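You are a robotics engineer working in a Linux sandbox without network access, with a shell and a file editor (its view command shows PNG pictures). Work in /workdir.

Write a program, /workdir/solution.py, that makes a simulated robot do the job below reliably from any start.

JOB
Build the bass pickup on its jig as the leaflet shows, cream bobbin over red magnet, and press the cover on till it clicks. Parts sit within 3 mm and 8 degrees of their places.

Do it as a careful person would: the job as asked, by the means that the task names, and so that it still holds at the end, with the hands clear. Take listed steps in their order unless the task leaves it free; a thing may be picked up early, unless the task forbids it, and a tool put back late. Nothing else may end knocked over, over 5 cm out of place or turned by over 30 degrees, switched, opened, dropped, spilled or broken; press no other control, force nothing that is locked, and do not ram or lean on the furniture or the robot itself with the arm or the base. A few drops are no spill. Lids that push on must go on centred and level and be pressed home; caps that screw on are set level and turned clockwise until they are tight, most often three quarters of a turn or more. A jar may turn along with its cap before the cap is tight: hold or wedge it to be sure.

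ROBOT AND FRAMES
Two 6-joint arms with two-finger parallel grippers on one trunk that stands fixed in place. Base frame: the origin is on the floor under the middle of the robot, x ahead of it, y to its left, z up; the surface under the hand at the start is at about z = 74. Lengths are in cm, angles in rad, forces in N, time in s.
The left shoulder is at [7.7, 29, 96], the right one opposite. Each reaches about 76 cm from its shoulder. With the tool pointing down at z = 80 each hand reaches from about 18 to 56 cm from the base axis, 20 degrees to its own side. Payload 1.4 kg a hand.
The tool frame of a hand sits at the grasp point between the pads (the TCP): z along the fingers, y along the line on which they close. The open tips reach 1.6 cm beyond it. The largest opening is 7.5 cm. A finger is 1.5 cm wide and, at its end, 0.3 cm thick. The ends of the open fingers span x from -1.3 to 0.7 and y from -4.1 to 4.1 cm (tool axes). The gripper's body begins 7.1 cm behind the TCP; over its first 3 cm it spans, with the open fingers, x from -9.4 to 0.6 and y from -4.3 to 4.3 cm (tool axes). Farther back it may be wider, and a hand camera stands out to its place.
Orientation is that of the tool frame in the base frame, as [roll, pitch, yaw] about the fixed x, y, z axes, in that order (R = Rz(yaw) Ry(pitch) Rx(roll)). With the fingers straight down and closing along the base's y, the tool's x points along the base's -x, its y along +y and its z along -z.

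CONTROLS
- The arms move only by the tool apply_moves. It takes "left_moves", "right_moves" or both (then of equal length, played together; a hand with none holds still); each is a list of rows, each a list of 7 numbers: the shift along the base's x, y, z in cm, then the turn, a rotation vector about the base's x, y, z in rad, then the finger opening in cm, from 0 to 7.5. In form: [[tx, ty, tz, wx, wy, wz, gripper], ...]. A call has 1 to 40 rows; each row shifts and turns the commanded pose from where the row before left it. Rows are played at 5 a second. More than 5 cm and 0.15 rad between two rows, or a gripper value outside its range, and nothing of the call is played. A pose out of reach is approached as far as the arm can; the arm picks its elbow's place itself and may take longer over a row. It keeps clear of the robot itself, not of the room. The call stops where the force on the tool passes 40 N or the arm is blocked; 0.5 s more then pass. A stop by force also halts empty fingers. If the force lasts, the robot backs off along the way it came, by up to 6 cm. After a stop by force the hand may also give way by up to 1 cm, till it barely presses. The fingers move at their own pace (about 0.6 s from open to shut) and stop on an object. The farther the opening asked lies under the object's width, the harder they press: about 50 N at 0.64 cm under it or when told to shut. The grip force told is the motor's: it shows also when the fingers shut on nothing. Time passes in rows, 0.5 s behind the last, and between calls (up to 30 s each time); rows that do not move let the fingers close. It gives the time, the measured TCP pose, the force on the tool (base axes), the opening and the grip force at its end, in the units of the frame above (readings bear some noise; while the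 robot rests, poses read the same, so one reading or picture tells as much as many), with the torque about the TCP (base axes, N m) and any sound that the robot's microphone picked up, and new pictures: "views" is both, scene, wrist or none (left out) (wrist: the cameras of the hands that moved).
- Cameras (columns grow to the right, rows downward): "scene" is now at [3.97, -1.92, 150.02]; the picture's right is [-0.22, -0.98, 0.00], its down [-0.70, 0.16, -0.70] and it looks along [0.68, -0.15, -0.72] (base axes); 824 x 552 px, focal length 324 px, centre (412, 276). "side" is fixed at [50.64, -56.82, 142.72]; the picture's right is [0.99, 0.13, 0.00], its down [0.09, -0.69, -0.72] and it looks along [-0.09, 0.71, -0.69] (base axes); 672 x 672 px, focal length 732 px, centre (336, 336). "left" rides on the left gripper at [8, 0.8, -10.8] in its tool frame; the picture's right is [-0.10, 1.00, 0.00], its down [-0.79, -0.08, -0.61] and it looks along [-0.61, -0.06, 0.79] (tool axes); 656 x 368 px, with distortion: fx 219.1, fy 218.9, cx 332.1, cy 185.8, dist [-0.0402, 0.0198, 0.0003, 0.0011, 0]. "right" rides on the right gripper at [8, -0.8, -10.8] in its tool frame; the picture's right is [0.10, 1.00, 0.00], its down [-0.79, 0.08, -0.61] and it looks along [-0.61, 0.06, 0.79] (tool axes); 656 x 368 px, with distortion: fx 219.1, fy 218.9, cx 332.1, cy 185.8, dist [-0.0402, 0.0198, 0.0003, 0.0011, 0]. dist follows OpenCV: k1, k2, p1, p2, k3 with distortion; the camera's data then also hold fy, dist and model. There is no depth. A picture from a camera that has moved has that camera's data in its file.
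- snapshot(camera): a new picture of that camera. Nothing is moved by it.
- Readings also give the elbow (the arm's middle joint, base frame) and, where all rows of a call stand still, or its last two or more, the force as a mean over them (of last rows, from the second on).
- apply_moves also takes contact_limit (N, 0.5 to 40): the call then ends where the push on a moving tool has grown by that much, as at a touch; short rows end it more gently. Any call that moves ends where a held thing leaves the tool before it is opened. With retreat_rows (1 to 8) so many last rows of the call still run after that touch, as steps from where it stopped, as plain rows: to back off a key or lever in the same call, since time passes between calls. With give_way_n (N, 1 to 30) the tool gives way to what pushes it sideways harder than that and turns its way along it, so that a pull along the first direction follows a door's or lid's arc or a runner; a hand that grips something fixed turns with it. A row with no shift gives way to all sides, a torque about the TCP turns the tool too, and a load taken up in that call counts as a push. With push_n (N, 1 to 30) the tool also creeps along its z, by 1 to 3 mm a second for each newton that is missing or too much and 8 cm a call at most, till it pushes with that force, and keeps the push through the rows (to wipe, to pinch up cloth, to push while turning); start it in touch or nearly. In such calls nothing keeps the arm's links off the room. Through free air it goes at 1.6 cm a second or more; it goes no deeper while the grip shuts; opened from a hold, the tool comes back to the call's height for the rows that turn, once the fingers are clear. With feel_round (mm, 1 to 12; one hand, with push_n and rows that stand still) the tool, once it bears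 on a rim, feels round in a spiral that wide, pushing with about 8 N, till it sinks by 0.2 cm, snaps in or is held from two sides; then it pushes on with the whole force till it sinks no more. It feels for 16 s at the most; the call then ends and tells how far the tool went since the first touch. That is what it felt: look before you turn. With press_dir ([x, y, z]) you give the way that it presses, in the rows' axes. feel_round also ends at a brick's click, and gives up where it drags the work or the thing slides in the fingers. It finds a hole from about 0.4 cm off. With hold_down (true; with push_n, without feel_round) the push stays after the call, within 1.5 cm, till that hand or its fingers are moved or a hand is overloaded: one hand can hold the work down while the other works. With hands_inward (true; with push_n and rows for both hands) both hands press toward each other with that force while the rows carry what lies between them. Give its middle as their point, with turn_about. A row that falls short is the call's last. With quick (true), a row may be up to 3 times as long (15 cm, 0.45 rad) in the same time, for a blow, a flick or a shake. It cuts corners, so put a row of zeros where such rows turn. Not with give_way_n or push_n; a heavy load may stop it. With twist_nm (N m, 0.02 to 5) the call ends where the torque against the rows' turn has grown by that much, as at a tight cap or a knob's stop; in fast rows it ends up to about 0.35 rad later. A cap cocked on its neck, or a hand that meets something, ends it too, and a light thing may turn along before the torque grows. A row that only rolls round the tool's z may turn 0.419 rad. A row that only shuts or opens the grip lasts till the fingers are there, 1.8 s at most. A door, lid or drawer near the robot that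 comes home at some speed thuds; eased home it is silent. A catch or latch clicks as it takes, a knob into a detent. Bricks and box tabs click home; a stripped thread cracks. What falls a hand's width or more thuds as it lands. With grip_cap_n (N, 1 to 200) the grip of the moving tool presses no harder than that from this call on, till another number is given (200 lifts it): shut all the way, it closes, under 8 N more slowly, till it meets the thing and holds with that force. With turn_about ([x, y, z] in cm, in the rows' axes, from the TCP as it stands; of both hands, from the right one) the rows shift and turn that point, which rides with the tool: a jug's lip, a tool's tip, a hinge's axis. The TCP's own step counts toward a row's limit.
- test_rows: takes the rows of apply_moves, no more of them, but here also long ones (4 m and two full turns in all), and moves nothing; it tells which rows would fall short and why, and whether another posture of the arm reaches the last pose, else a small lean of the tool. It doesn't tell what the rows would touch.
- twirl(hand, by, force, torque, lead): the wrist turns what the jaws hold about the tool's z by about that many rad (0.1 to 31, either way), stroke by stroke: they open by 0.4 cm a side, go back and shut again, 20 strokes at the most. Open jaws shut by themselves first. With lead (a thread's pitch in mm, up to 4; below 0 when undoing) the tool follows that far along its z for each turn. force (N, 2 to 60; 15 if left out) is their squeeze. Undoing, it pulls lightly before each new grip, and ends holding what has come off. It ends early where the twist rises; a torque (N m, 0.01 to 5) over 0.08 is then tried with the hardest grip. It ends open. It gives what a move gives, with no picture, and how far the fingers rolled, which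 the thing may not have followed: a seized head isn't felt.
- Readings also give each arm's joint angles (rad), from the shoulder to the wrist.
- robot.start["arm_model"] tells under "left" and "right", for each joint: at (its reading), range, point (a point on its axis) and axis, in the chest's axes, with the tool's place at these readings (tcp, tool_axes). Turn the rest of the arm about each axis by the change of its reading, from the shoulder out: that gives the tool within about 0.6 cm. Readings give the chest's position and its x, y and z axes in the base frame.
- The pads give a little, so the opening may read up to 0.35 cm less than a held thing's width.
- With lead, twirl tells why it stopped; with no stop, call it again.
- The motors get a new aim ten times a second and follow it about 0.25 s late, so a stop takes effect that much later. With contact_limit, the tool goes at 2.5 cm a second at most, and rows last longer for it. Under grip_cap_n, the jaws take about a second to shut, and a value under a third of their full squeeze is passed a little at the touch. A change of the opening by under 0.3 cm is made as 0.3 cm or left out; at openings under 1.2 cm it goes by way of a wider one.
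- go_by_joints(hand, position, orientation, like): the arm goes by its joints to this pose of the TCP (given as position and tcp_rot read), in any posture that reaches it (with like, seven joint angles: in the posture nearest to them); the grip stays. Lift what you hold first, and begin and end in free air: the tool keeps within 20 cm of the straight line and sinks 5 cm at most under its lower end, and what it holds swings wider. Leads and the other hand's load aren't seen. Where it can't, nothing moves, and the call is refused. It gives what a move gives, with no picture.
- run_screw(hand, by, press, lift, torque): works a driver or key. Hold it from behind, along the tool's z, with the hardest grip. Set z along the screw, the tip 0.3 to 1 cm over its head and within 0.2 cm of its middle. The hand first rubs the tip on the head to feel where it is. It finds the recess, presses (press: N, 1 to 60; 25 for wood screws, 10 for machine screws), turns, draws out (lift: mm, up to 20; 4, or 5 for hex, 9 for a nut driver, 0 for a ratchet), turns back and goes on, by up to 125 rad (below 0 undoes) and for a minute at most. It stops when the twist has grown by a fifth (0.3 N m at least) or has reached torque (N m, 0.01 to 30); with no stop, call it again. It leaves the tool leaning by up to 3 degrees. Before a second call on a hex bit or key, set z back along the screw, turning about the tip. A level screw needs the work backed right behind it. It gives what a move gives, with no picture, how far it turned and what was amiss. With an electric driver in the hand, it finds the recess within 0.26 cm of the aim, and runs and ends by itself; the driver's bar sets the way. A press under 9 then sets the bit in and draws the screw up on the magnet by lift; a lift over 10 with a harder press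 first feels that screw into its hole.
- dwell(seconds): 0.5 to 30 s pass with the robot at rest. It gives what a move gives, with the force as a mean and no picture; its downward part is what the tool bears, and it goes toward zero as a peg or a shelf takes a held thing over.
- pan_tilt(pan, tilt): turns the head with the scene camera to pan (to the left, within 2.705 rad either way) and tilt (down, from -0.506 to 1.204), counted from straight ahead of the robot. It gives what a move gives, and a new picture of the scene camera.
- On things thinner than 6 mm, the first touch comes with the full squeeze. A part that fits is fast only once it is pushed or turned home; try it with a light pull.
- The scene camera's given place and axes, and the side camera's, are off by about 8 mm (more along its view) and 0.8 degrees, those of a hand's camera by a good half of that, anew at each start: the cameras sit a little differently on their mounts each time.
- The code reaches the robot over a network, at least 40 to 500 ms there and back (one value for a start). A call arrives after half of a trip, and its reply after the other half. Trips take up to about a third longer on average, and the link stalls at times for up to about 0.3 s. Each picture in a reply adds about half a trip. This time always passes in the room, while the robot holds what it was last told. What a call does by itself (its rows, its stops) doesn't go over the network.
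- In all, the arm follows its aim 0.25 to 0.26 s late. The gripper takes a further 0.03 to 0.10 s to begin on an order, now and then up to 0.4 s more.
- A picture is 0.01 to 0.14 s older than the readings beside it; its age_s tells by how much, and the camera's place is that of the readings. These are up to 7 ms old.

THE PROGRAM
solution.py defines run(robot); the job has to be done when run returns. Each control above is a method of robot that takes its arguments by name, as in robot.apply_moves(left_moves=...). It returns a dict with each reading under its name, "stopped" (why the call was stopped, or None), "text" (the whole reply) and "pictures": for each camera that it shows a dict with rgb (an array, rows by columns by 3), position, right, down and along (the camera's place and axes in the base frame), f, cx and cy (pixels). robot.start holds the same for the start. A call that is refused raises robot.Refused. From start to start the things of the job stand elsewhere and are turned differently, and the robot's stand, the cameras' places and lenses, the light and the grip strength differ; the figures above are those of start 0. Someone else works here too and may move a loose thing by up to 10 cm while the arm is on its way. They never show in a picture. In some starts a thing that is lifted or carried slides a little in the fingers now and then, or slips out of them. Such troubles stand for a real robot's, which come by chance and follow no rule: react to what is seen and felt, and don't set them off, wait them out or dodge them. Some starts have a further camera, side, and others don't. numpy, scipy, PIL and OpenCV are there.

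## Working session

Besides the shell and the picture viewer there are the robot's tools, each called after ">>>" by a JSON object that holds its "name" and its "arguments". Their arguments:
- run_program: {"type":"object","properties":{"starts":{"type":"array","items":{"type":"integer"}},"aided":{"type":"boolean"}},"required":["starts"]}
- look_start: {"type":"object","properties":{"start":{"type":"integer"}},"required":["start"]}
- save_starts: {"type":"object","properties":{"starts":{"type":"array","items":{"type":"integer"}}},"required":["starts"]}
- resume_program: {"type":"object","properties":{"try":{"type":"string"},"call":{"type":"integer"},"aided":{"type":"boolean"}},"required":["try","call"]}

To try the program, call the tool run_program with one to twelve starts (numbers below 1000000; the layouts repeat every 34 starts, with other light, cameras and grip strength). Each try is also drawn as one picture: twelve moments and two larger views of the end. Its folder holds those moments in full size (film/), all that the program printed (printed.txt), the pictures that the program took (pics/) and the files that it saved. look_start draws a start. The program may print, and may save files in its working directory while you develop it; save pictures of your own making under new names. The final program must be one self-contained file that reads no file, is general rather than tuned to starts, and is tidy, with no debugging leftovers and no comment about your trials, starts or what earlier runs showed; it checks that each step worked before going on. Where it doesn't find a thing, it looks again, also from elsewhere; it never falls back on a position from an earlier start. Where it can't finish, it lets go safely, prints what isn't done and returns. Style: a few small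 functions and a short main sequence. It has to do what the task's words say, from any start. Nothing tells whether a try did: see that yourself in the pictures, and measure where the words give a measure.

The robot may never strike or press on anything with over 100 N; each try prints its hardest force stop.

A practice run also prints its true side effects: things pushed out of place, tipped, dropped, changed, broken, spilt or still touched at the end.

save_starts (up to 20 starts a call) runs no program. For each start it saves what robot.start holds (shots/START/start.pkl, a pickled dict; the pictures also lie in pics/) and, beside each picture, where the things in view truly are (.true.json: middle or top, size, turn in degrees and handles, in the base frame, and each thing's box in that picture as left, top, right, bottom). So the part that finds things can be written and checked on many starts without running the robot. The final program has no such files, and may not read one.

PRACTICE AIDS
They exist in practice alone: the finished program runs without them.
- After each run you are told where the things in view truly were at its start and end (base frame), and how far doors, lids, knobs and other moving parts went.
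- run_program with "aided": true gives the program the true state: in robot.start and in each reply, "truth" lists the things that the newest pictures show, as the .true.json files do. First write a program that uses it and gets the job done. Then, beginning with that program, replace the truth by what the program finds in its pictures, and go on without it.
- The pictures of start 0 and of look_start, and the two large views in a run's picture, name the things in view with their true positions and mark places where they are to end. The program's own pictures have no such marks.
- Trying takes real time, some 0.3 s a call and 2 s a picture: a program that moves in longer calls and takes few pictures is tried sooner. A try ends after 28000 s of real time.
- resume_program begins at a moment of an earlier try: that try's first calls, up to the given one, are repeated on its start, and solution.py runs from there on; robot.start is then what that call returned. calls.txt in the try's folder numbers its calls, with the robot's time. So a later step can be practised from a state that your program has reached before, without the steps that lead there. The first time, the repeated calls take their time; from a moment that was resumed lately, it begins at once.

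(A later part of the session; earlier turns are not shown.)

View /workdir/m0.png

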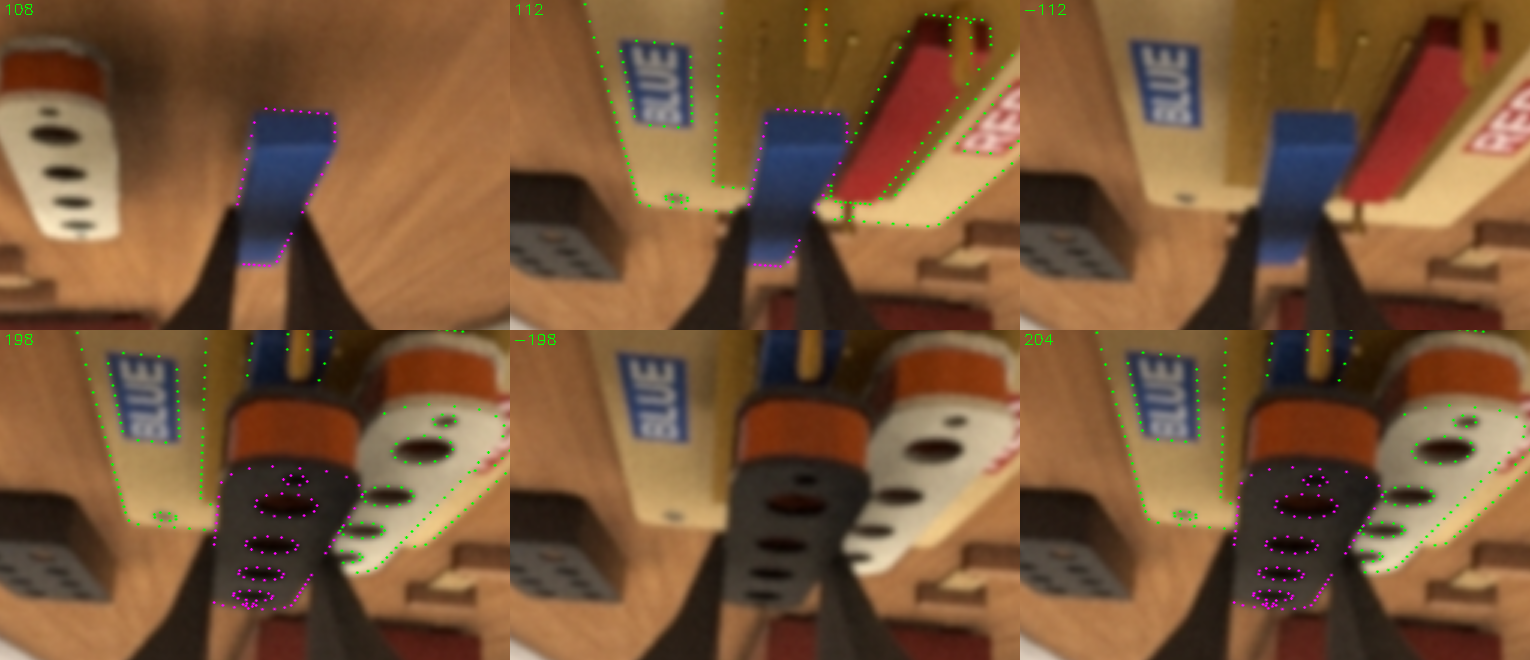

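```bash
cd /workdir && wc -l src/*.py && cat src/a_geom.py src/b_vision.py
```

```text
  191 src/a_geom.py
  223 src/b_vision.py
  193 src/c_arm.py
  212 src/d_job.py
  272 src/e_work.py
 1091 total
"""Builds a bass pickup on its jig with two soft-jointed arms.

The parts are found by colour and measured by fitting their edges in the hand
cameras' pictures. Every grasp and every placing is checked, and tried again
where it has failed. Lengths are in cm; poses are 4 x 4 matrices.
"""
from collections import namedtuple
from itertools import islice, product

import cv2
import numpy as np
from numpy.linalg import inv, norm
from scipy.spatial import ConvexHull
from scipy.spatial.transform import Rotation

TABLE = 74.0
UP = np.array([0.0, 0.0, 1.0])
RNG = np.random.default_rng(0)


# ---------------------------------------------------------------- geometry

def unit(v):
    return v / np.maximum(norm(v, axis=-1, keepdims=True), 1e-12)


def pose(place=(0, 0, 0), turn=(0, 0, 0)):
    """A pose from a place and a rotation matrix or vector."""
    turn = np.array(turn, float)
    T = np.eye(4)
    T[:3, :3] = turn if turn.ndim == 2 else cv2.Rodrigues(turn)[0]
    T[:3, 3] = place
    return T


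def spin(axis, degrees):
    return pose(turn=np.eye(3)[axis] * np.radians(degrees))


def level(x, y, z, yaw):
    return pose((x, y, z)) @ spin(2, yaw)


def heading(T):
    return np.degrees(np.arctan2(T[1, 0], T[0, 0]))


def apply(T, points):
    return np.asarray(points) @ T[:3, :3].T + T[:3, 3]


def nudge(T, step):
    """T shifted by step[:3] and turned by step[3:] about its own origin."""
    moved = pose(turn=step[3:]) @ T
    moved[:3, 3] = T[:3, 3] + step[:3]
    return moved


def gap(A, B):
    """The step that nudges A onto B."""
    turn = Rotation.from_matrix(B[:3, :3] @ A[:3, :3].T).as_rotvec()
    return np.r_[B[:3, 3] - A[:3, 3], turn]


def tilt(T):
    return np.degrees(np.arccos(np.clip(T[2, 2], -1, 1)))


def raised(T, height):
    return pose((0, 0, height)) @ T


def doubt(*sd):
    """A pose covariance from three deviations in cm and three in degrees."""
    return np.diag(np.r_[sd[:3], np.radians(sd[3:])] ** 2)


# ------------------------------------------------------------------ shapes
# An edge sample is a row: point, direction, the normals of the two faces that
# meet there, and a radius where it stands for the side of a rod.

def line(a, b, count, face=UP, other=None, radius=0.0):
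    a, b = np.array(a, float), np.array(b, float)
    along = np.linspace(0, 1, count + 2)[1:-1]
    rest = np.r_[unit(b - a), face, face if other is None else other, radius]
    return np.c_[a + np.outer(along, b - a), np.tile(rest, (count, 1))]


def arc(x, y, z, radius, count, start=0.0, span=360.0, foot=False):
    angle = np.radians(start + span * (np.arange(count) + 0.5) / count)
    out = np.c_[np.cos(angle), np.sin(angle), 0 * angle]
    face = out if foot else 0 * out + UP
    return np.c_[radius * out + (x, y, z), np.cross(UP, out), face, face, 0 * angle]


def outline(length, width, z, radius=0.0, y=0.0, foot=False, pitch=0.4):
    """The rim of a rounded rectangle: a top face, or the foot of its walls."""
    rows = []
    for k, (sx, sy) in enumerate([(1, 1), (-1, 1), (-1, -1), (1, -1)]):
        corner = np.array([sx * (length / 2 - radius), y + sy * (width / 2 - radius), z])
        out = spin(2, 90 * k)[:3, 0]
        run = (length if k % 2 else width) - 2 * radius
        end = corner + radius * out
        rows.append(line(end - run * np.cross(UP, out), end, round(run / pitch), out if foot else UP))
        if radius:
            rows.append(arc(*corner, radius, round(5 * radius), 90 * k, 90, foot))
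    return np.vstack(rows)


def rod(x, y, z0, z1, radius, count):
    return np.vstack([line((x, y, z0), (x, y, z1), count, radius=s * radius) for s in (1, -1)])


def carried(T, edges):
    return np.c_[apply(T, edges[:, :3]), (edges[:, 3:12].reshape(-1, 3) @ T[:3, :3].T).reshape(-1, 9), edges[:, 12]]


def block(length, width, z0, z1, x=0.0, y=0.0):
    return np.array(list(product((x - length / 2, x + length / 2), (y - width / 2, y + width / 2), (z0, z1))))


def bar_edges(size, counts):
    rows = []
    for axis, sa, sb in product(range(3), (1, -1), (1, -1)):
        along, a, b = np.roll(np.eye(3), -axis, 0)
        middle, half = (sa * a + sb * b) * size / 2, along * size / 2
        rows.append(line(middle - half, middle + half, counts[axis], sa * a, sb * b))
    return np.vstack(rows)


def frame_points(*size):
    return bar_edges(np.array(size), [2 + int(side / 0.4) for side in size])[:, :3]


def plate_edges():
    rows = []
    for sx, sy in product((1, -1), repeat=2):
        rim = np.array([(0, 2.5, 0), (4.66, 2.5, 0), (4.66, 0.81, 0), (5.5, 0.51, 0), (5.73, 0, 0)]) * (sx, sy, 1)
        for a, b, count in zip(rim, rim[1:], (11, 5, 2, 1)):
            out = sx * sy * unit(np.cross(UP, b - a))
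            rows += [line(a + 0.125 * UP, b + 0.125 * UP, count), line(a - 0.125 * UP, b - 0.125 * UP, count, out)]
        rows += [rod(3.9 * sx, 1.1 * sy, 0.2, 1.25, 0.15, 3), arc(5.2 * sx, 0, 0.125, 0.23, 4, 90 - 90 * sy, 180)]
    return np.vstack(rows)


def finger_edges(opening):
    rows = []
    for s in (1, -1):
        path = np.array([(-3.333, 0, -2.5), (-0.709, 0, 1.315), (0.706, 0, 1.315), (0.706, 0.234, 1.315),
                         (0.706, 0.708, -1.355), (0.706, 2.2, -4.916)])
        path[:, 1] = s * (path[:, 1] + opening / 2)
        rows += [line(a, b, n, (1, 0, 0)) for a, b, n in zip(path, path[1:], (16, 0, 1, 10, 16))]
    return np.vstack(rows)


def finger_hulls(opening):
    cuts = [(1.32, -0.71, 0.24), (-1.36, -2.55, 0.71), (-4.9, -4.6, 2.2), (-7.0, -6.0, 2.8)]
    return [np.array([(x, s * (opening / 2 + y), z) for z, back, thick in pair
                      for x, y in ((0.71, 0), (0.71, thick), (back, 0), (back, 0.2))])
            for s in (1, -1) for pair in (cuts[:2], cuts[1:])]


def finger_points(opening):
    return np.vstack([np.linspace(hull[i], hull[j], 12) for hull in finger_hulls(opening)
                      for i, j in ((0, 4), (1, 5), (2, 6), (0, 2), (1, 3))])


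POLE_X = 1.95 * np.array([-1.5, -0.5, 0.5, 1.5])
GRIPPER_BODY = block(10.1, 11.0, -11.0, -6.9, x=-4.35)
HAND_BULK = np.vstack([frame_points(10, width, height)[::2] - (4.4, 0, back)
                       for width, height, back in ((8.6, 3, 8.6), (11, 4, 12.1), (8, 13, 20.6))])
CAMERA_BULK = frame_points(4.2, 4.2, 2.3)[::2] - (0, 0, 1.15)
SIZES = dict(jig=(15, 9.6, 2.0), tray=(14, 7, 1.15), rest=(3.5, 2.0, 0.3), plate=(9.3, 5.0, 0.25), magnet=(7.2, 1.2, 0.6),
             bobbin=(8.6, 2.1, 1.2), cover=(9.15, 4.83, 2.1), pole=(0.95, 0.95, 1.8))
BOXES = dict(plate=[block(9.3, 5, -0.125, 0.125), block(8.1, 2.5, 0, 1.5)],
             rest=[block(0.95, 5.9, -0.15, 0.75, x=x) for x in (2.2, -2.2)],
             amplifier=[block(14.2, 32, 0, 5.8, x=-7.1), block(6, 28, 0, 11.8, x=-3.5), block(7, 29.4, 0, 17.5, x=-10.2)])
EDGES = dict(
    jig=[outline(15, 9.6, 1, 0.5, pitch=0.5)]
    + [e for s in (1, -1) for e in (outline(3.4, 1.29, 1, y=3.72 * s), arc(-6.6 * s, 3.6 * s, 1, 0.35, 8),
                                    rod(5.2 * s, 0, 1.1, 1.8, 0.195, 3))],
    tray=[outline(14, 7, 0.575, 0.4, pitch=0.5)],
    rest=[line((x, -2.9, 0.75), (x, 2.9, 0.75), 14) for x in (2.68, 1.72, -1.72, -2.68)]
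    + [line((-1.7, y, 0.15), (1.7, y, 0.15), 8) for y in (1, -1)],
    plate=[plate_edges()],
    magnet=[bar_edges(np.array([7.16, 1.165, 0.57]), (14, 8, 3))],
    bobbin=[outline(8.6, 2.11, 0.6, 0.85)] + [arc(x, 0, 0.6, 0.485, 12) for x in POLE_X]
    + [arc(x, 0, 0.6, 0.17, 6) for x in (3.9, -3.9)],
    cover=[outline(9.15, 4.83, 1.05, 0.77), outline(9.15, 4.83, -1.05, 0.77, foot=True)]
    + [arc(x, y, 1.05, 0.527, 10) for x, y in product(POLE_X, (1.1, -1.1))],
    pole=[rod(0, 0, -0.85, 0.85, 0.475, 6), arc(0, 0, 0.9, 0.44, 18), arc(0, 0, -0.87, 0.46, 14, foot=True)])


# ------------------------------------------------------------------ vision

# Colour against the bench's wood: brightness, red over green, green over blue.
COLOURS = dict(jig=(0.5, -0.24, -0.13), tray=(0.0, -0.6, -0.7), rest=(0.2, -0.3, -0.02), plate=(-0.05, -0.12, 0.41),
               red=(-0.35, 0.72, -0.33), blue=(-0.2, -0.6, -0.92), cream=(0.68, -0.35, -0.38),
               black=(-0.55, -0.24, -0.4), cover=(-0.8, -0.28, -0.41), amplifier=(-0.55, 0.36, -0.36))
HUES = dict(red=((0, 1, -0.8), 0.5), blue=((0, -0.5, -1), 0.85))  # the plane that parts a magnet's colour from the rest
TINT = np.array([[1 / 3, 1, 0], [1 / 3, -1, 1], [1 / 3, 0, -1]])
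CELL = 0.2
Fit = namedtuple("Fit", "match seen pose cov")  # match: the share of the seen samples that lie on picture edges


class Thing:
    """Something on the bench. While a hand holds it, its pose is in that hand's frame."""

    def __init__(self, name, kind):
        self.name, self.kind, self.size = name, kind, np.array(SIZES[kind], float)
        self.edges, self.hull = np.vstack(EDGES[kind]), block(*self.size[:2], -self.size[2] / 2, self.size[2] / 2)
        self.boxes = BOXES.get(kind, [self.hull])
        self.pose, self.holder, self.match = np.eye(4), None, 0.0
        self.base, self.offset, self.fixed, self.taken = None, None, False, False

    def seats(self):
        """Its place in the pickup, either way round."""
        return [self.base.pose @ self.offset @ spin(2, turn) for turn in (0, 180)]

    def misfit(self):
        """The step from its seat to where it is, and how far each of its corners is from its place."""
        T = self.holder.pose @ self.pose if self.holder else self.pose
        seat = max(self.seats(), key=lambda S: S[:3, 0] @ T[:3, 0])
        if self.kind == "pole":
            seat = level(*seat[:3, 3], heading(T))
        return gap(seat, T), apply(inv(seat) @ T, self.hull) - self.hull


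class View:
    """One picture with its lens, and the camera's pose as the robot reads it."""

    def __init__(self, shot):
        self.focal = np.array([shot["f"], shot.get("fy", shot["f"])])
        self.centre = np.array([shot["cx"], shot["cy"]])
        self.lens = np.array(shot.get("dist", [0] * 5), float)
        axes = np.array([shot["right"], shot["down"], shot["along"]]).T
        self.pose = pose(shot["position"], Rotation.from_matrix(axes).as_matrix())
        self.image = cv2.GaussianBlur(np.asarray(shot["rgb"], np.float32), (0, 0), 0.6)
        self.oriented = None  # whether it has shown where the hand is; None till that is tried
        every = np.log(self.image[::3, ::3].reshape(-1, 3) + 8) @ TINT
        wood = (abs(every[:, 1] - 0.43) < 0.17) & (abs(every[:, 2] - 0.58) < 0.27) & (every[:, 0] > 4.2)
        self.wood = np.median(every[wood], 0) if wood.sum() > 200 else (4.85, 0.42, 0.58)

    def project(self, points):
        x, y = (points[:, :2] / np.maximum(points[:, 2:], 0.5)).T
        k1, k2, p1, p2 = self.lens[:4]
        r = np.minimum(x * x + y * y, 5)
        k = 1 + k1 * r + k2 * r * r
        bent = np.c_[x * k + 2 * p1 * x * y + p2 * (r + 2 * x * x), y * k + 2 * p2 * x * y + p1 * (r + 2 * y * y)]
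        return bent * self.focal + self.centre

    def inside(self, pixels):
        return ((pixels > 3) & (pixels < np.array(self.image.shape[1::-1]) - 4)).all(-1)

    def sample(self, pixels):
        return cv2.remap(self.image, pixels.astype(np.float32), None, cv2.INTER_CUBIC, borderMode=cv2.BORDER_REPLICATE)

    def tints(self, pixels):
        """Colours at these pixels, relative to the wood in the picture."""
        return np.log(np.maximum(self.sample(pixels), 0) + 8) @ TINT - self.wood


def hidden(points, hull):
    """Which of these points, in the camera's frame, lie behind the convex hull."""
    planes = ConvexHull(hull).equations
    rate = points @ planes[:, :3].T
    depth = -planes[:, 3] / np.where(abs(rate) < 1e-9, 1e-9, rate)
    enter, leave = np.where(rate < 0, depth, -9).max(1), np.where(rate >= 0, depth, 9).min(1)
    return (enter < leave) & (enter < 0.99) & (leave > 0)


def likeness(tints, name):
    colour = np.array(COLOURS[name])
    leeway = np.r_[0.25 if colour[0] > 0.4 else 0.45, np.full(2, 0.06 + 0.22 * norm(colour[1:]))]
    return np.exp(-0.5 * (((tints - colour) / leeway) ** 2).sum(-1))


def colour_map(view, camera, name, middle, reach, hulls=()):
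    """A level grid about middle, and how much each of its cells has the named colour."""
    ticks = np.arange(-reach, reach, CELL)
    grid = np.stack(np.meshgrid(ticks, ticks, [0], indexing="ij"), -1)[:, :, 0] + middle
    points = apply(inv(camera), grid.reshape(-1, 3))
    pixels = view.project(points)
    seen = view.inside(pixels) & (points[:, 2] > 2)
    for hull in hulls:
        seen[seen] = ~hidden(points[seen], hull)
    alike = likeness(view.tints(pixels.reshape(len(ticks), -1, 2)), name)
    return grid, np.where(seen.reshape(alike.shape), np.minimum(2 * alike, 1), 0.3).astype(np.float32)


def find(view, camera, thing, middle, reach, hulls=()):
    """The best level pose of a thing by colour and outline, near middle, and its score."""
    rise = 0 if thing.kind in ("magnet", "cover") else thing.size[2] / 2
    grid, alike = colour_map(view, camera, thing.name, middle + rise * UP, reach + 6, hulls)
    away = norm(grid[..., :2] - middle[:2], axis=-1)
    handicap = np.where(away > reach, 9, 0.1 * away / reach)
    half = int(thing.size[0] / 2 / CELL) + 12
    u, v = np.mgrid[-half:half + 1, -half:half + 1] * CELL
    best = (-9, None)
    for yaw in np.arange(0, 180, 3):
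        c, s = np.cos(np.radians(yaw)), np.sin(np.radians(yaw))
        beyond = np.maximum(abs(c * u + s * v) - thing.size[0] / 2, abs(c * v - s * u) - thing.size[1] / 2)
        core = np.clip(0.5 - beyond / CELL, 0, 1)
        ring = np.clip(0.5 - (beyond - 0.9) / CELL, 0, 1) - core
        score = cv2.filter2D(alike, -1, core / core.sum() - ring / ring.sum()) - handicap
        at = np.unravel_index(score.argmax(), score.shape)
        if score[at] > best[0]:
            best = (score[at], level(*grid[at][:2], middle[2], yaw))
    return best[1], best[0]


def trace(view, edges, T):
    """Camera points, pixels and picture normals of edge samples, and which face the camera."""
    points, along = apply(T, edges[:, :3]), edges[:, 3:6] @ T[:3, :3].T
    points = points + edges[:, 12:] * unit(np.cross(along, points))
    pixels = view.project(points)
    run = view.project(points + 0.01 * along) - pixels
    sight = unit(points) @ T[:3, :3]
    facing = np.minimum((edges[:, 6:9] * sight).sum(1), (edges[:, 9:12] * sight).sum(1)) < -0.12
    facing = np.where(edges[:, 12] != 0, norm(np.cross(edges[:, 3:6], sight), axis=1) > 0.4, facing)
    return points, pixels, unit(np.c_[run[:, 1], -run[:, 0]]), facing & (points[:, 2] > 2) & view.inside(pixels)


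def silhouette(edges, T):
    """Those of a bar's edges that bound it as seen from the camera."""
    sight = unit(apply(T, edges[:, :3])) @ T[:3, :3]
    bounding = ((edges[:, 6:9] * sight).sum(1) < 0) != ((edges[:, 9:12] * sight).sum(1) < 0)
    return np.c_[edges[:, :6], -sight, -sight, edges[:, 12]][bounding]


def edge_peaks(view, pixels, normals, radius, hue):
    """The four strongest picture edges along each normal, as offsets in pixels and weights; with a hue, those that bound it."""
    steps = np.arange(-radius - 1.5, radius + 1.6, 0.5)
    path = pixels[:, None] + steps[None, :, None] * normals[:, None]
    side = 0.8 * np.c_[-normals[:, 1], normals[:, 0]][:, None]
    one, two = view.sample(path + side), view.sample(path - side)
    slope = norm((one + two)[:, 2:] - (one + two)[:, :-2], axis=2) / 2
    strength = np.maximum(slope - 0.5 * norm(one - two, axis=2)[:, 1:-1], 0)[:, 1:-1]
    a, b, c = slope[:, :-2], slope[:, 1:-1], slope[:, 2:]
    weight = ((b > a) & (b >= c)) * strength ** 1.5 / (strength ** 1.5 + 40)
    if hue:
        own = [np.clip((view.tints(path[:, 2:-2] + s * normals[:, None]) @ hue[0] - hue[1]) / 0.2 + 0.5, 0, 1) for s in (2, -2)]
        weight = np.sqrt(weight) * abs(own[0] - own[1])
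    offset = steps[2:-2] + 0.25 * np.clip((a - c) / np.minimum(a - 2 * b + c, -1e-6), -1, 1)
    top = np.argsort(-weight, 1)[:, :4]
    return np.take_along_axis(offset, top, 1), np.take_along_axis(weight, top, 1)


def align(slopes, offsets, weights, prior, home, starts, widths):
    """From many starts, the step that lays most samples on picture edges."""
    steps = starts
    for width in widths:
        near = weights * np.exp(-0.5 * ((offsets - (steps @ slopes.T)[..., None]) / width) ** 2)
        share = near / (near.sum(2, keepdims=True) + 0.25) / (width + 0.15) ** 2
        info = (slopes.T * share.sum(2)[:, None]) @ slopes + prior
        steps = np.linalg.solve(info, ((share * offsets).sum(2) @ slopes + prior @ home)[..., None])[..., 0]
    match = (weights * np.exp(-0.5 * ((offsets - (steps @ slopes.T)[..., None]) / 0.7) ** 2)).max(2)
    best = (match.sum(1) - 0.25 * (((steps - home) @ prior) * (steps - home)).sum(1)).argmax()
    return steps[best], inv(info[best]), match[best]


def linearise(view, edges, place, T):
    """Pixels and normals of the seen edge samples, and how the pixels move with the pose."""
    _, pixels, normals, seen = trace(view, edges, place(T))
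    moves = np.stack([trace(view, edges, place(nudge(T, d)))[1] - pixels for d in 1e-5 * np.eye(6)], -1) / 1e-5
    return pixels[seen], normals[seen], moves[seen], edges[seen]


def fit(shots, start, cov, guess=None, hue=None):
    """Move a pose within its covariance till the edges fit the pictures.

    A shot is a view, the edges that it may show, and the function that takes the pose to the edges' pose
    before the camera. A guess is a rough value of that for the first shot.
    """
    x, spread = np.zeros(6), cov + 1e-9 * np.eye(6)
    prior = inv(spread)
    for _ in range(0 if guess is None else 3):
        pixels, _, moves, edges = linearise(*shots[0], nudge(start, x))
        A, b = moves.reshape(-1, 6), (trace(shots[0][0], edges, guess)[1] - pixels).ravel()
        trust = 0.25 / max(len(edges), 1)
        spread = inv(trust * A.T @ A + prior)
        x = x + spread @ (trust * A.T @ b - prior @ x)
    for scale, tries, widths in ((1, 80, (3, 3, 2, 2, 1.4, 1, 0.8)), (0.35, 30, (1.5, 1.2, 1, 0.8, 0.7)),
                                 (0, 1, (0.9, 0.7, 0.6, 0.5)), (0, 1, (0.6, 0.5, 0.5))):
        starts = scale * RNG.standard_normal((tries, 6)) @ np.linalg.cholesky(spread).T
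        starts[0] = 0
        clues = []
        for shot in shots:
            pixels, normals, moves, _ = linearise(*shot, nudge(start, x))
            if len(pixels) < 8:
                return Fit(0.0, 0, start, cov)
            slopes = np.einsum("ni,nid->nd", normals, moves)
            clues.append((slopes, *edge_peaks(shot[0], pixels, normals, np.clip(2.5 * (starts @ slopes.T).std(), 3, 16), hue)))
        step, result, match = align(*map(np.vstack, zip(*clues)), prior, -x, starts, widths)
        x = x + step
    return Fit(match.mean(), len(match), nudge(start, x), result)


def visible(thing, T, hulls):
    """The edges of a thing, at pose T before the camera, that the hulls do not hide."""
    edges = silhouette(thing.edges, T) if thing.name in HUES else thing.edges
    return edges[~np.any([hidden(apply(T, edges[:, :3]), hull) for hull in hulls], 0)]


def measure(thing, sights, *options):
    """Find the thing's pose. An option is a pose, its covariance, and by how much its match must beat the others'."""
    fits = [fit([(view, visible(thing, frame @ T, hulls), frame.__matmul__) for view, frame, hulls in sights],
                T, cov, hue=HUES.get(thing.name)) for T, cov, _ in options]
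    most = max(found.seen for found in fits) + 1
    best = fits[np.argmax([found.match * np.sqrt(found.seen / most) - option[2] for found, option in zip(fits, options)])]
    thing.match, shows = best.match, best.match > (0.22 if thing.kind == "pole" else 0.33)  # a pole mirrors what is around it
    if shows:
        thing.pose = best.pose
    return shows
```

```bash
cd /workdir && cat src/c_arm.py src/d_job.py
```

```text
# -------------------------------------------------------------------- arms

JOINTS = [0, 1, 3, 4, 5, 6]
FRICTION = np.array([4.5, 18, 16, 16, 8, 8]) * 1e-3  # how far each joint trails its command
BACKLASH = np.array([2.5, 1.6, 1.2, 2.0, 4.5, 2.0]) * 1e-3
MOST_SAG = np.array([8, 35, 50, 50, 15, 8]) * 1e-3
EASY = np.array([0.1, 0.1, 0.75, 0.22, 0.1, 0.1])  # how far the joints had best keep from their limits
STIFFNESS = np.array([80, 80, 80, 10, 10, 10.0])  # N m per rad
CORNER = np.array([0.55, 0, 1.63])  # the fingertips' corner on the camera's side


class Mishap(Exception):
    """A step did not go as planned."""


def attitude(yaw, lean):
    """Fingers down, the camera behind them as seen along yaw, the tips leant away from it."""
    return spin(2, yaw) @ spin(1, 180 - lean)


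class Hand:
    """An arm whose pose is the true one, as far as its camera has shown the readings' errors."""

    def __init__(self, robot, side):
        self.robot, self.side, self.sign = robot, side, 1 if side == "left" else -1
        model, chest = robot.start["arm_model"][side], np.array(robot.start["chest position"])
        self.q = self.zero = np.array(model["at"])[JOINTS]
        self.ends = (np.array(model["range"])[JOINTS] + np.outer([0.02, 0.02, 0.2, 0.02, 0.02, 0.02], (1, -1))).T
        self.limits = self.ends + np.outer((1, -1), [0.08, 0.08, 0.08, 0.05, 0.08, 0.03])
        self.points, self.axes = np.array(model["point"])[JOINTS] + chest, unit(np.array(model["axis"])[JOINTS])
        self.tool = pose(model["tcp"] + chest, Rotation.from_matrix(np.array(model["tool_axes"]).T).as_matrix())
        self.bias = np.zeros(9)  # six joint offsets and a shift of the base
        self.bias_cov = np.diag([0.025, 0.006, 0.008, 0.035, 0.03, 0.04, 1.5, 1.3, 0.3]) ** 2
        self.sag, self.way, self.grip, self.clicked = np.zeros(6), np.zeros(6), 7.5, False
        self.read(robot.start)
        self.command = self.q
        self.eye = inv(self.reading) @ self.view.pose

    def chain(self, q):
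        """The tool's pose at these joint angles, and its Jacobian."""
        T, points, axes = np.eye(4), [], []
        for point, axis, angle in zip(self.points, self.axes, q - self.zero):
            points.append(apply(T, point))
            axes.append(T[:3, :3] @ axis)
            turn = cv2.Rodrigues(axis * angle)[0]
            T = T @ pose(point - turn @ point, turn)
        T = T @ self.tool
        return T, np.c_[np.cross(axes, T[:3, 3] - points), axes].T

    def solve(self, target, q, limits=(-9, 9)):
        """Joint angles as near to the target as the limits allow, and the miss that is left."""
        scale = np.array([1, 1, 1, 12, 12, 12])
        for _ in range(25):
            T, J = self.chain(q)
            miss, J = gap(T, target) * scale, J * scale[:, None]
            if norm(miss) < 1e-3:
                break
            pull = J.T @ miss
            J = J * ~((q <= limits[0]) & (pull < 0) | (q >= limits[1]) & (pull > 0))
            step = np.linalg.solve(J.T @ J + np.eye(6), J.T @ miss)
            q = np.clip(q + step / max(1, abs(step).max() / 0.4), *limits)
        return q, norm(miss)

    def joints(self, target, q=None):
        """The joint readings at which the tool truly is at the target, and the miss."""
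        q = np.array([0, 0.9, 1.1, 0.8, 1.57, 0]) if q is None else q
        q, miss = self.solve(pose(-self.bias[6:]) @ target, q + self.bias[:6], self.limits + self.bias[:6])
        return q - self.bias[:6], miss

    def effort(self, target):
        """How awkward the pose is: nought with all joints far from their limits, infinite out of reach."""
        q, miss = self.joints(target)
        if miss > 0.03 or self.joints(raised(target, 2.5), q)[1] > 0.3:
            return np.inf
        slack = np.minimum(q - self.limits[0], self.limits[1] - q)
        return 12 * (np.maximum(1 - slack / EASY, 0) ** 2).sum()

    def at(self, q):
        return pose(self.bias[6:]) @ self.chain(q + self.bias[:6])[0]

    def sees(self, thing):
        """From the frame in which the thing's pose is given to the camera's."""
        return inv(self.eye if thing.holder is self else self.pose @ self.eye)

    def bulk(self):
        return np.vstack([HAND_BULK, apply(self.eye, CAMERA_BULK)])

    def hulls(self):
        return [apply(inv(self.eye), hull) for hull in finger_hulls(self.opening) + [GRIPPER_BODY]]

    def read(self, reply):
        self.reply, self.opening = reply, reply[self.side + "_opening"]
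        self.clicked |= any(line.startswith("heard") and ("snap" in line or "click" in line) for line in reply["text"].split("\n"))
        shots = reply.get("pictures") or {}
        self.view = View(shots[self.side]) if self.side in shots else None
        turn = Rotation.from_euler("xyz", reply[self.side + "_tcp_rot"]).as_matrix()
        self.reading = pose(reply[self.side + "_position"], turn)
        self.q = self.solve(self.reading, np.array(reply[self.side + "_joint angles"])[JOINTS])[0]
        self.predict()

    def predict(self):
        T, J = self.chain(self.q + self.bias[:6])
        self.pose, self.slopes = pose(self.bias[6:]) @ T, np.c_[J, np.eye(6)[:, :3]]
        self.cov = self.slopes @ self.bias_cov @ self.slopes.T

    def loosen(self, factor):
        self.bias_cov = self.bias_cov + np.diag(factor * np.r_[BACKLASH, 0.03, 0.03, 0.03]) ** 2
        self.predict()

    def learn(self, seen, cov):
        """Take in a measured pose of the tool."""
        gain = self.bias_cov @ self.slopes.T @ inv(self.cov)
        self.bias_cov = self.bias_cov - gain @ (self.cov - cov) @ gain.T
        for _ in range(2):
            self.bias = self.bias + gain @ gap(self.pose, seen)
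            self.predict()

    def play(self, path, grip=None, look=False, **options):
        """Command these joint angles, one set a row."""
        self.grip = self.grip if grip is None else float(np.clip(grip, 0, 7.5))
        rows, before, path = [], self.chain(self.command)[0], np.clip(path, *self.ends)
        for q in path:
            after = self.chain(q)[0]
            step = gap(before, after)
            count = int(max(norm(step[:3]) / 4.8, norm(step[3:]) / 0.145)) + 1
            rows += [[*map(float, step / count), self.grip]] * count
            before = after
        while rows:
            batch, rows = rows[:40], rows[40:]
            if look and not rows:
                options["views"] = "wrist"
            self.read(self.robot.apply_moves(**{self.side + "_moves": batch}, **options))
            if self.reply["stopped"] or "out of reach" in self.reply["text"]:
                self.command = self.q
                raise Mishap(self.reply["stopped"] or "out of reach")
        self.command = path[-1]

    def hold(self, rows=1, **options):
        self.play([self.command] * rows, **options)

    def restate(self):
        """In free air, give the robot the commanded pose afresh, as the rows only tell its changes."""
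        T = self.chain(self.command)[0]
        self.read(self.robot.go_by_joints(hand=self.side, position=T[:3, 3].tolist(), like=self.reply[self.side + "_joint angles"],
                                          orientation=Rotation.from_matrix(T[:3, :3]).as_euler("xyz").tolist()))

    def route(self, corners):
        """Rows of joint angles through these ones."""
        path = []
        for q, goal in zip(corners, corners[1:]):
            step = gap(self.at(q), self.at(goal))
            count = int(max(norm(step[:3]) / 3, norm(step[3:]) / 0.13, abs(goal - q).max() / 0.15)) + 1
            path += list(np.linspace(q, goal, count + 1)[1:])

    def rise(self, height, **options):
        """Straight up from where the tool is, all joints starting together."""
        back = self.joints(raised(self.pose, height), self.q)[0] - self.q
        start = self.q + self.sag + np.clip(back / abs(back).max() * 5, -1, 1) * FRICTION
        self.play([start + back * k for k in (0, 0.08, 0.2, 0.4, 0.7, 1, 1)], **options)

    def strain(self, force):
        """How far the joint commands must lead for the tool to push down with this force."""
        return -force * self.chain(self.q)[1][2] / 100 / STIFFNESS

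    def settle(self, target, lift=1.2, **options):
        """Come down onto the target in free air, always the same way, so that the joints' friction repeats."""
        q = self.joints(target, self.q)[0]
        back = self.joints(raised(target, lift), q)[0] - q
        self.way = np.where((back < 0) & np.isin(range(6), (1, 2, 3)), -1, 1)
        aim, back = q + self.sag - self.way * FRICTION, back + 0.008 * self.way
        self.play([aim + back + 2 * self.way * FRICTION] * 3 + [aim + back * 0.6 ** k for k in range(7)] + [aim] * 2, **options)
        self.sag = np.clip(self.sag + 0.8 * np.clip(q - self.q, -0.03, 0.03), -MOST_SAG, MOST_SAG)

    def ease(self, target, within, **options):
        """Settle on the target again and again, till the tool is about that near to it."""
        for tolerance in within * np.array([1, 1, 1.2, 1.5, 2, 3]):
            self.settle(target, **options)
            if norm(gap(target, self.pose)[:3] * (0.6, 0.6, 1)) < tolerance:
                return
        raise Mishap("the hand does not get where it should")

    def sink(self, depth, force, **options):
        """After settling, go on straight down by that much, and then push with that force."""
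        down = self.joints(raised(self.pose, -depth), self.q)[0] - self.q
        path = [self.command + down * k for k in np.linspace(0, 1, 3 + int(3 * abs(depth)))[1:]]
        self.play(path + [path[-1] + self.strain(force) * k for k in (0, 0.3, 0.6, 1, 1)], **options)

    def relax(self):
        """After sinking, stop pushing but stay there."""
        self.play(np.linspace(self.command, self.q + self.sag - self.way * FRICTION, 4)[1:])


# ------------------------------------------------------------------- bench

AHEAD = np.array([46, 3, TABLE])


def distance(points, T, corners):
    """How far the nearest point stays outside the box with these corners at pose T."""
    local = apply(inv(T), points)
    return np.maximum(corners.min(0) - local, local - corners.max(0)).max(1).min()


def upright(part, T):
    """The roll that brings the z of a part at pose T nearest to up, and its size in the rolled axes."""
    roll = max((spin(0, angle) for angle in (0, 90, 180, 270)), key=lambda turn: (T @ turn)[2, 2])
    return roll, abs(roll[:3, :3].T @ part.size)


class Bench:
    """What is known of the things on the bench."""

    def __init__(self, robot):
        self.robot = robot
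        self.hands = Hand(robot, "left"), Hand(robot, "right")
        self.jig, self.tray, self.rest = (Thing(name, name) for name in ("jig", "tray", "rest"))
        self.parts, self.amplifier = [], []
        plate = self.add("plate", "plate", self.jig, 0, 0, 1.125)
        self.add("red", "magnet", plate, 0, 1.1, 0.425)
        self.add("blue", "magnet", plate, 0, -1.1, 0.425)
        cream = self.add("cream", "bobbin", plate, 0, 1.1, 1.325)
        black = self.add("black", "bobbin", plate, 0, -1.1, 1.325)
        self.poles = [self.add("pole", "pole", bobbin, x, 0, 0.3, -65) for bobbin in (black, cream) for x in POLE_X[::-1]]
        self.add("cover", "cover", plate, 0, 0, 1.175)
        self.things = [self.jig, self.tray, self.rest] + self.parts
        self.jig.fixed = True

    def add(self, name, kind, base, x, y, z, yaw=0):
        part = Thing(name, kind)
        part.base, part.offset = base, level(x, y, z, yaw)
        self.parts.append(part)
        return part

    def room(self, points, *without):
        """How far these points stay from the table and all that stands on it."""
        boxes = [(t.pose, box) for t in self.things if not t.holder and t not in without for box in t.boxes]
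        return min(points[:, 2].min() - TABLE, *(distance(points, *box) for box in boxes + self.amplifier))

    def effort(self, hand, tool, part=None, room=0.8):
        """How awkward the pose is for the hand; infinite unless it keeps that room from all but the part."""
        return hand.effort(tool) if self.room(apply(tool, hand.bulk()), part) > room else np.inf

    def travel(self, hand, target, **options):
        """Go to the target by the lowest way that is clear."""
        start, (goal, miss) = hand.command - hand.sag, hand.joints(target)
        if miss > 1.5:
            raise Mishap("the place is out of reach")
        loads = [apply(t.pose, frame_points(*t.size)) for t in self.parts if t.holder is hand]
        points = np.vstack([hand.bulk(), finger_points(hand.opening), *loads])
        ways, low = [], min(hand.pose[2, 3], target[2, 3])
        for height in low + np.array([0, 1.5, 3, 5, 8, 12, 17, 22]):
            tops = [hand.joints(raised(hand.at(q), max(height - hand.at(q)[2, 3], 0)), q)[0] for q in (start, goal)]
            clear = min(self.room(apply(hand.at(q), points)) for q in np.linspace(*tops, 30))
            ways.append((clear, hand.route([start, *tops] + [goal] * 4)))
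            if clear > min(1.2 + 0.06 * norm(gap(hand.pose, target)[:3]), 3):
                break
        hand.play(max(ways, key=lambda way: way[0])[1] + hand.sag, **options)

    def park(self, *hands):
        """Out of the head camera's way, and high over everything."""
        for hand in hands:
            rest = pose((24, 34 * hand.sign, 102)) @ attitude(0, 0)
            if norm(hand.pose[:3, 3] - rest[:3, 3]) > 4:
                self.travel(hand, rest)
                hand.restate()

    def call(self, hand):
        """Make way for this hand."""
        self.park(*(other for other in self.hands if other is not hand))

    def overview(self, pan=0.0, tilt=1.0):
        self.park(*self.hands)
        return View(self.robot.pan_tilt(pan=pan, tilt=tilt)["pictures"]["scene"])

    def find_fixtures(self, view):
        """The jig with its red side, the tray with its poles, the magnets' rest and the amplifier."""
        hulls = []
        for thing in self.jig, self.tray, self.rest:
            thing.pose, thing.match = find(view, view.pose, thing, AHEAD + thing.size[2] / 2 * UP, 28, hulls)
            hulls.append(apply(inv(view.pose) @ thing.pose, 1.15 * thing.hull))
        labels = apply(inv(view.pose) @ self.jig.pose, [(x, y, 1) for y in (3.7, -3.7) for x in np.linspace(-1.5, 1.5, 9)])
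        redness = view.tints(view.project(labels).reshape(2, -1, 2))[..., 1].mean(1)
        self.jig.pose = self.jig.pose @ spin(2, 180 * (redness[1] > redness[0]))
        sockets = apply(self.tray.pose, list(product((5.4, 1.8, -1.8, -5.4), (1.9, -1.9), [0.925])))
        for pole, socket in zip(self.poles, sorted(sockets, key=lambda p: 2 * p[0] + p[1])):
            pole.pose = level(*socket, heading(self.jig.pose @ pole.offset))
        grid, alike = colour_map(view, view.pose, "amplifier", AHEAD + 5 * UP, 45)
        red = cv2.morphologyEx(np.uint8((alike > 0.6) & (grid[..., 0] < 66)), cv2.MORPH_OPEN, np.ones((4, 4)))
        _, blobs, stats, _ = cv2.connectedComponentsWithStats(red)
        if len(stats) > 1 and stats[1:, 4].max() * CELL ** 2 > 20:
            chassis = grid[blobs == 1 + stats[1:, 4].argmax()]
            end = chassis[abs(chassis[:, 1]).argmin(), 1]
            self.amplifier = [(pose((chassis[:, 0].max(), end + np.copysign(16, end), TABLE)), box) for box in BOXES["amplifier"]]

    def find_parts(self, view):
        hulls = [apply(inv(view.pose) @ t.pose, 1.1 * t.hull) for t in self.things if t.fixed and t.kind not in ("jig", "plate")]
        for part in self.parts:
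            if not part.fixed and part.kind != "pole":
                rise = dict(plate=1.2, magnet=0.3).get(part.kind, 0) + part.size[2] / 2
                part.pose, part.match = find(view, view.pose, part, AHEAD + rise * UP, 28, hulls)

    def hulls(self, hand, without):
        """The hulls of the hand and of all things but one, in the hand camera's frame."""
        return hand.hulls() + [apply(hand.sees(t) @ t.pose, t.hull) for t in self.things if t is not without and t.holder in (None, hand)]

    def orient(self, hand, guess=None):
        """Correct the hand's pose by the things that stand fast, in its newest picture."""
        edges = np.vstack([carried(t.pose, visible(t, hand.sees(t) @ t.pose, self.hulls(hand, t)))
                           for t in self.things if t.fixed and t.kind != "magnet"])
        usual = hand.bias_cov
        for slack, enough in ((1, 25), (5, 60)):
            hand.loosen(slack)
            found = fit([(hand.view, edges, lambda T: inv(T @ hand.eye))], hand.pose, hand.cov, guess)
            hand.view.oriented = found.match > 0.45 and found.seen >= enough
            if hand.view.oriented:
                hand.learn(found.pose, found.cov)
                return True
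        hand.bias_cov = usual
        hand.loosen(1)
        return False

    def sight(self, hand, thing):
        """The hand's view, the way from the thing's frame of reference to the camera's, and what may hide the thing."""
        if hand.view is None:
            hand.hold(look=True)
        if hand.view.oriented is None:
            self.orient(hand)
        return hand.view, hand.sees(thing), self.hulls(hand, thing)

    def look(self, hand, thing, cov):
        sights = [self.sight(hand, thing)]
        return measure(thing, sights, (thing.pose, cov if hand.view.oriented else cov + doubt(0.4, 0.4, 0.3, 1, 1, 1), 0))

    def search(self, hand, thing, reach):
        """The thing's level pose by its colour in the hand's newest picture, or None."""
        camera = hand.pose @ hand.eye
        guess, score = find(hand.view, camera, thing, thing.pose[:3, 3], reach, hand.hulls())
        return guess @ spin(2, 180 * (guess[:3, 0] @ thing.pose[:3, 0] < 0)) if score > 0.25 else None

    def look_down(self, hand, thing, aside=0):
        """A sight of the thing from above, or from that much farther toward the hand's other side."""
        away = thing.pose[:3, 3] - hand.points[1]
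        above = level(*thing.pose[:3, 3], np.degrees(np.arctan2(away[1], away[0])))
        views = [above @ pose((-back, -aside * hand.sign, 8 + back / 2)) @ attitude(0, 12 + 2 * back) for back in range(12)]
        self.travel(hand, next((T for T in views if self.effort(hand, T, room=2) < 1.5), views[-1]), grip=7.5)
        return self.sight(hand, thing)

    def spot(self, part):
        """Measure a part that may have been moved, and may lie at any height or, a magnet, on its edge. False if it isn't there."""
        hand = min(self.hands, key=lambda h: norm(part.pose[:3, 3] - h.points[1] * (1, 0.5, 1)) + 9 * (h.pose[2, 3] > 98))
        self.call(hand)
        sights = [self.sight(hand, part)] if norm(hand.pose[:3, 3] - part.pose[:3, 3]) < 6 and part.kind != "cover" else []
        sights.append(self.look_down(hand, part))
        guess, camera, seat = self.search(hand, part, 11), (hand.pose @ hand.eye)[:3, 3], part.seats()[0]
        if guess is None:
            return False
        part.pose = guess
        if part.kind == "magnet" and len(sights) == 1:
            sights.append(self.look_down(hand, part, 10))
            self.look(hand, self.rest, doubt(0.4, 0.4, 0, 0, 0, 3))
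        heights = [floor + part.size[2] / 2 for floor in (TABLE, TABLE + 1, TABLE + 2)] + [seat[2, 3] + 0.2]
        lies = [pose((guess[:3, 3] - camera) * (height + 0.3 * edge - guess[2, 3]) / (guess[2, 3] - camera[2])) @ guess @ spin(0, 90 * edge)
                for height in heights for edge in range(1 + (part.kind == "magnet"))]
        options = [(T, doubt(0.4, 0.4, 0.3, 7, 7, 4), 0) for T in lies]
        if norm(lies[-1][:2, 3] - seat[:2, 3]) < 1.5:
            options.append((seat, doubt(0.1, 0.1, 0.03, 0.1, 0.1, 0.7), -0.1))
        if not measure(part, sights, *options):
            return False
        roll = upright(part, part.pose)[0]
        if 0.5 < tilt(part.pose @ roll) < 4:
            measure(part, sights, (level(*part.pose[:3, 3], heading(part.pose)) @ inv(roll), doubt(0.2, 0.2, 0.2, 0.2, 0.2, 2), 0))
        return True

    def locate(self, part):
        """Look for the part where it was last seen, then all over the bench, and on the jig."""
        if self.spot(part):
            return
        for pan in (0, 0.35, -0.35):
            self.find_parts(self.overview(pan))
            if self.spot(part):
                return
        part.pose = part.seats()[0]
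        if not self.spot(part):
            raise Mishap("it is nowhere to be seen")

    def calibrate(self, hand):
        """Find how the camera sits on the hand from the fingers, and the hand's errors from the jig."""
        self.call(hand)
        seen = 0
        for k, (yaw, lean) in enumerate([(-10, 15), (40, 10), (-70, 25)]):
            self.travel(hand, pose(self.jig.pose[:3, 3] + (-7, 7 * hand.sign, 12)) @ attitude(yaw * hand.sign, lean), look=True)
            if k == 0:
                hand.eye = fit([(hand.view, finger_edges(hand.opening), inv)], hand.eye, doubt(0.4, 0.4, 0.55, 0.4, 0.4, 0.4)).pose
            guess = self.search(hand, self.jig, 8)
            seen += guess is not None and self.orient(hand, inv(hand.pose @ hand.eye) @ guess @ inv(self.jig.pose))
        return seen

    def measure_tray(self, hand):
        before = self.tray.pose
        self.tray.fixed = self.look(hand, self.tray, doubt(0.5, 0.5, 0, 0, 0, 3))
        for pole in self.poles:
            pole.pose = self.tray.pose @ inv(before) @ pole.pose
```

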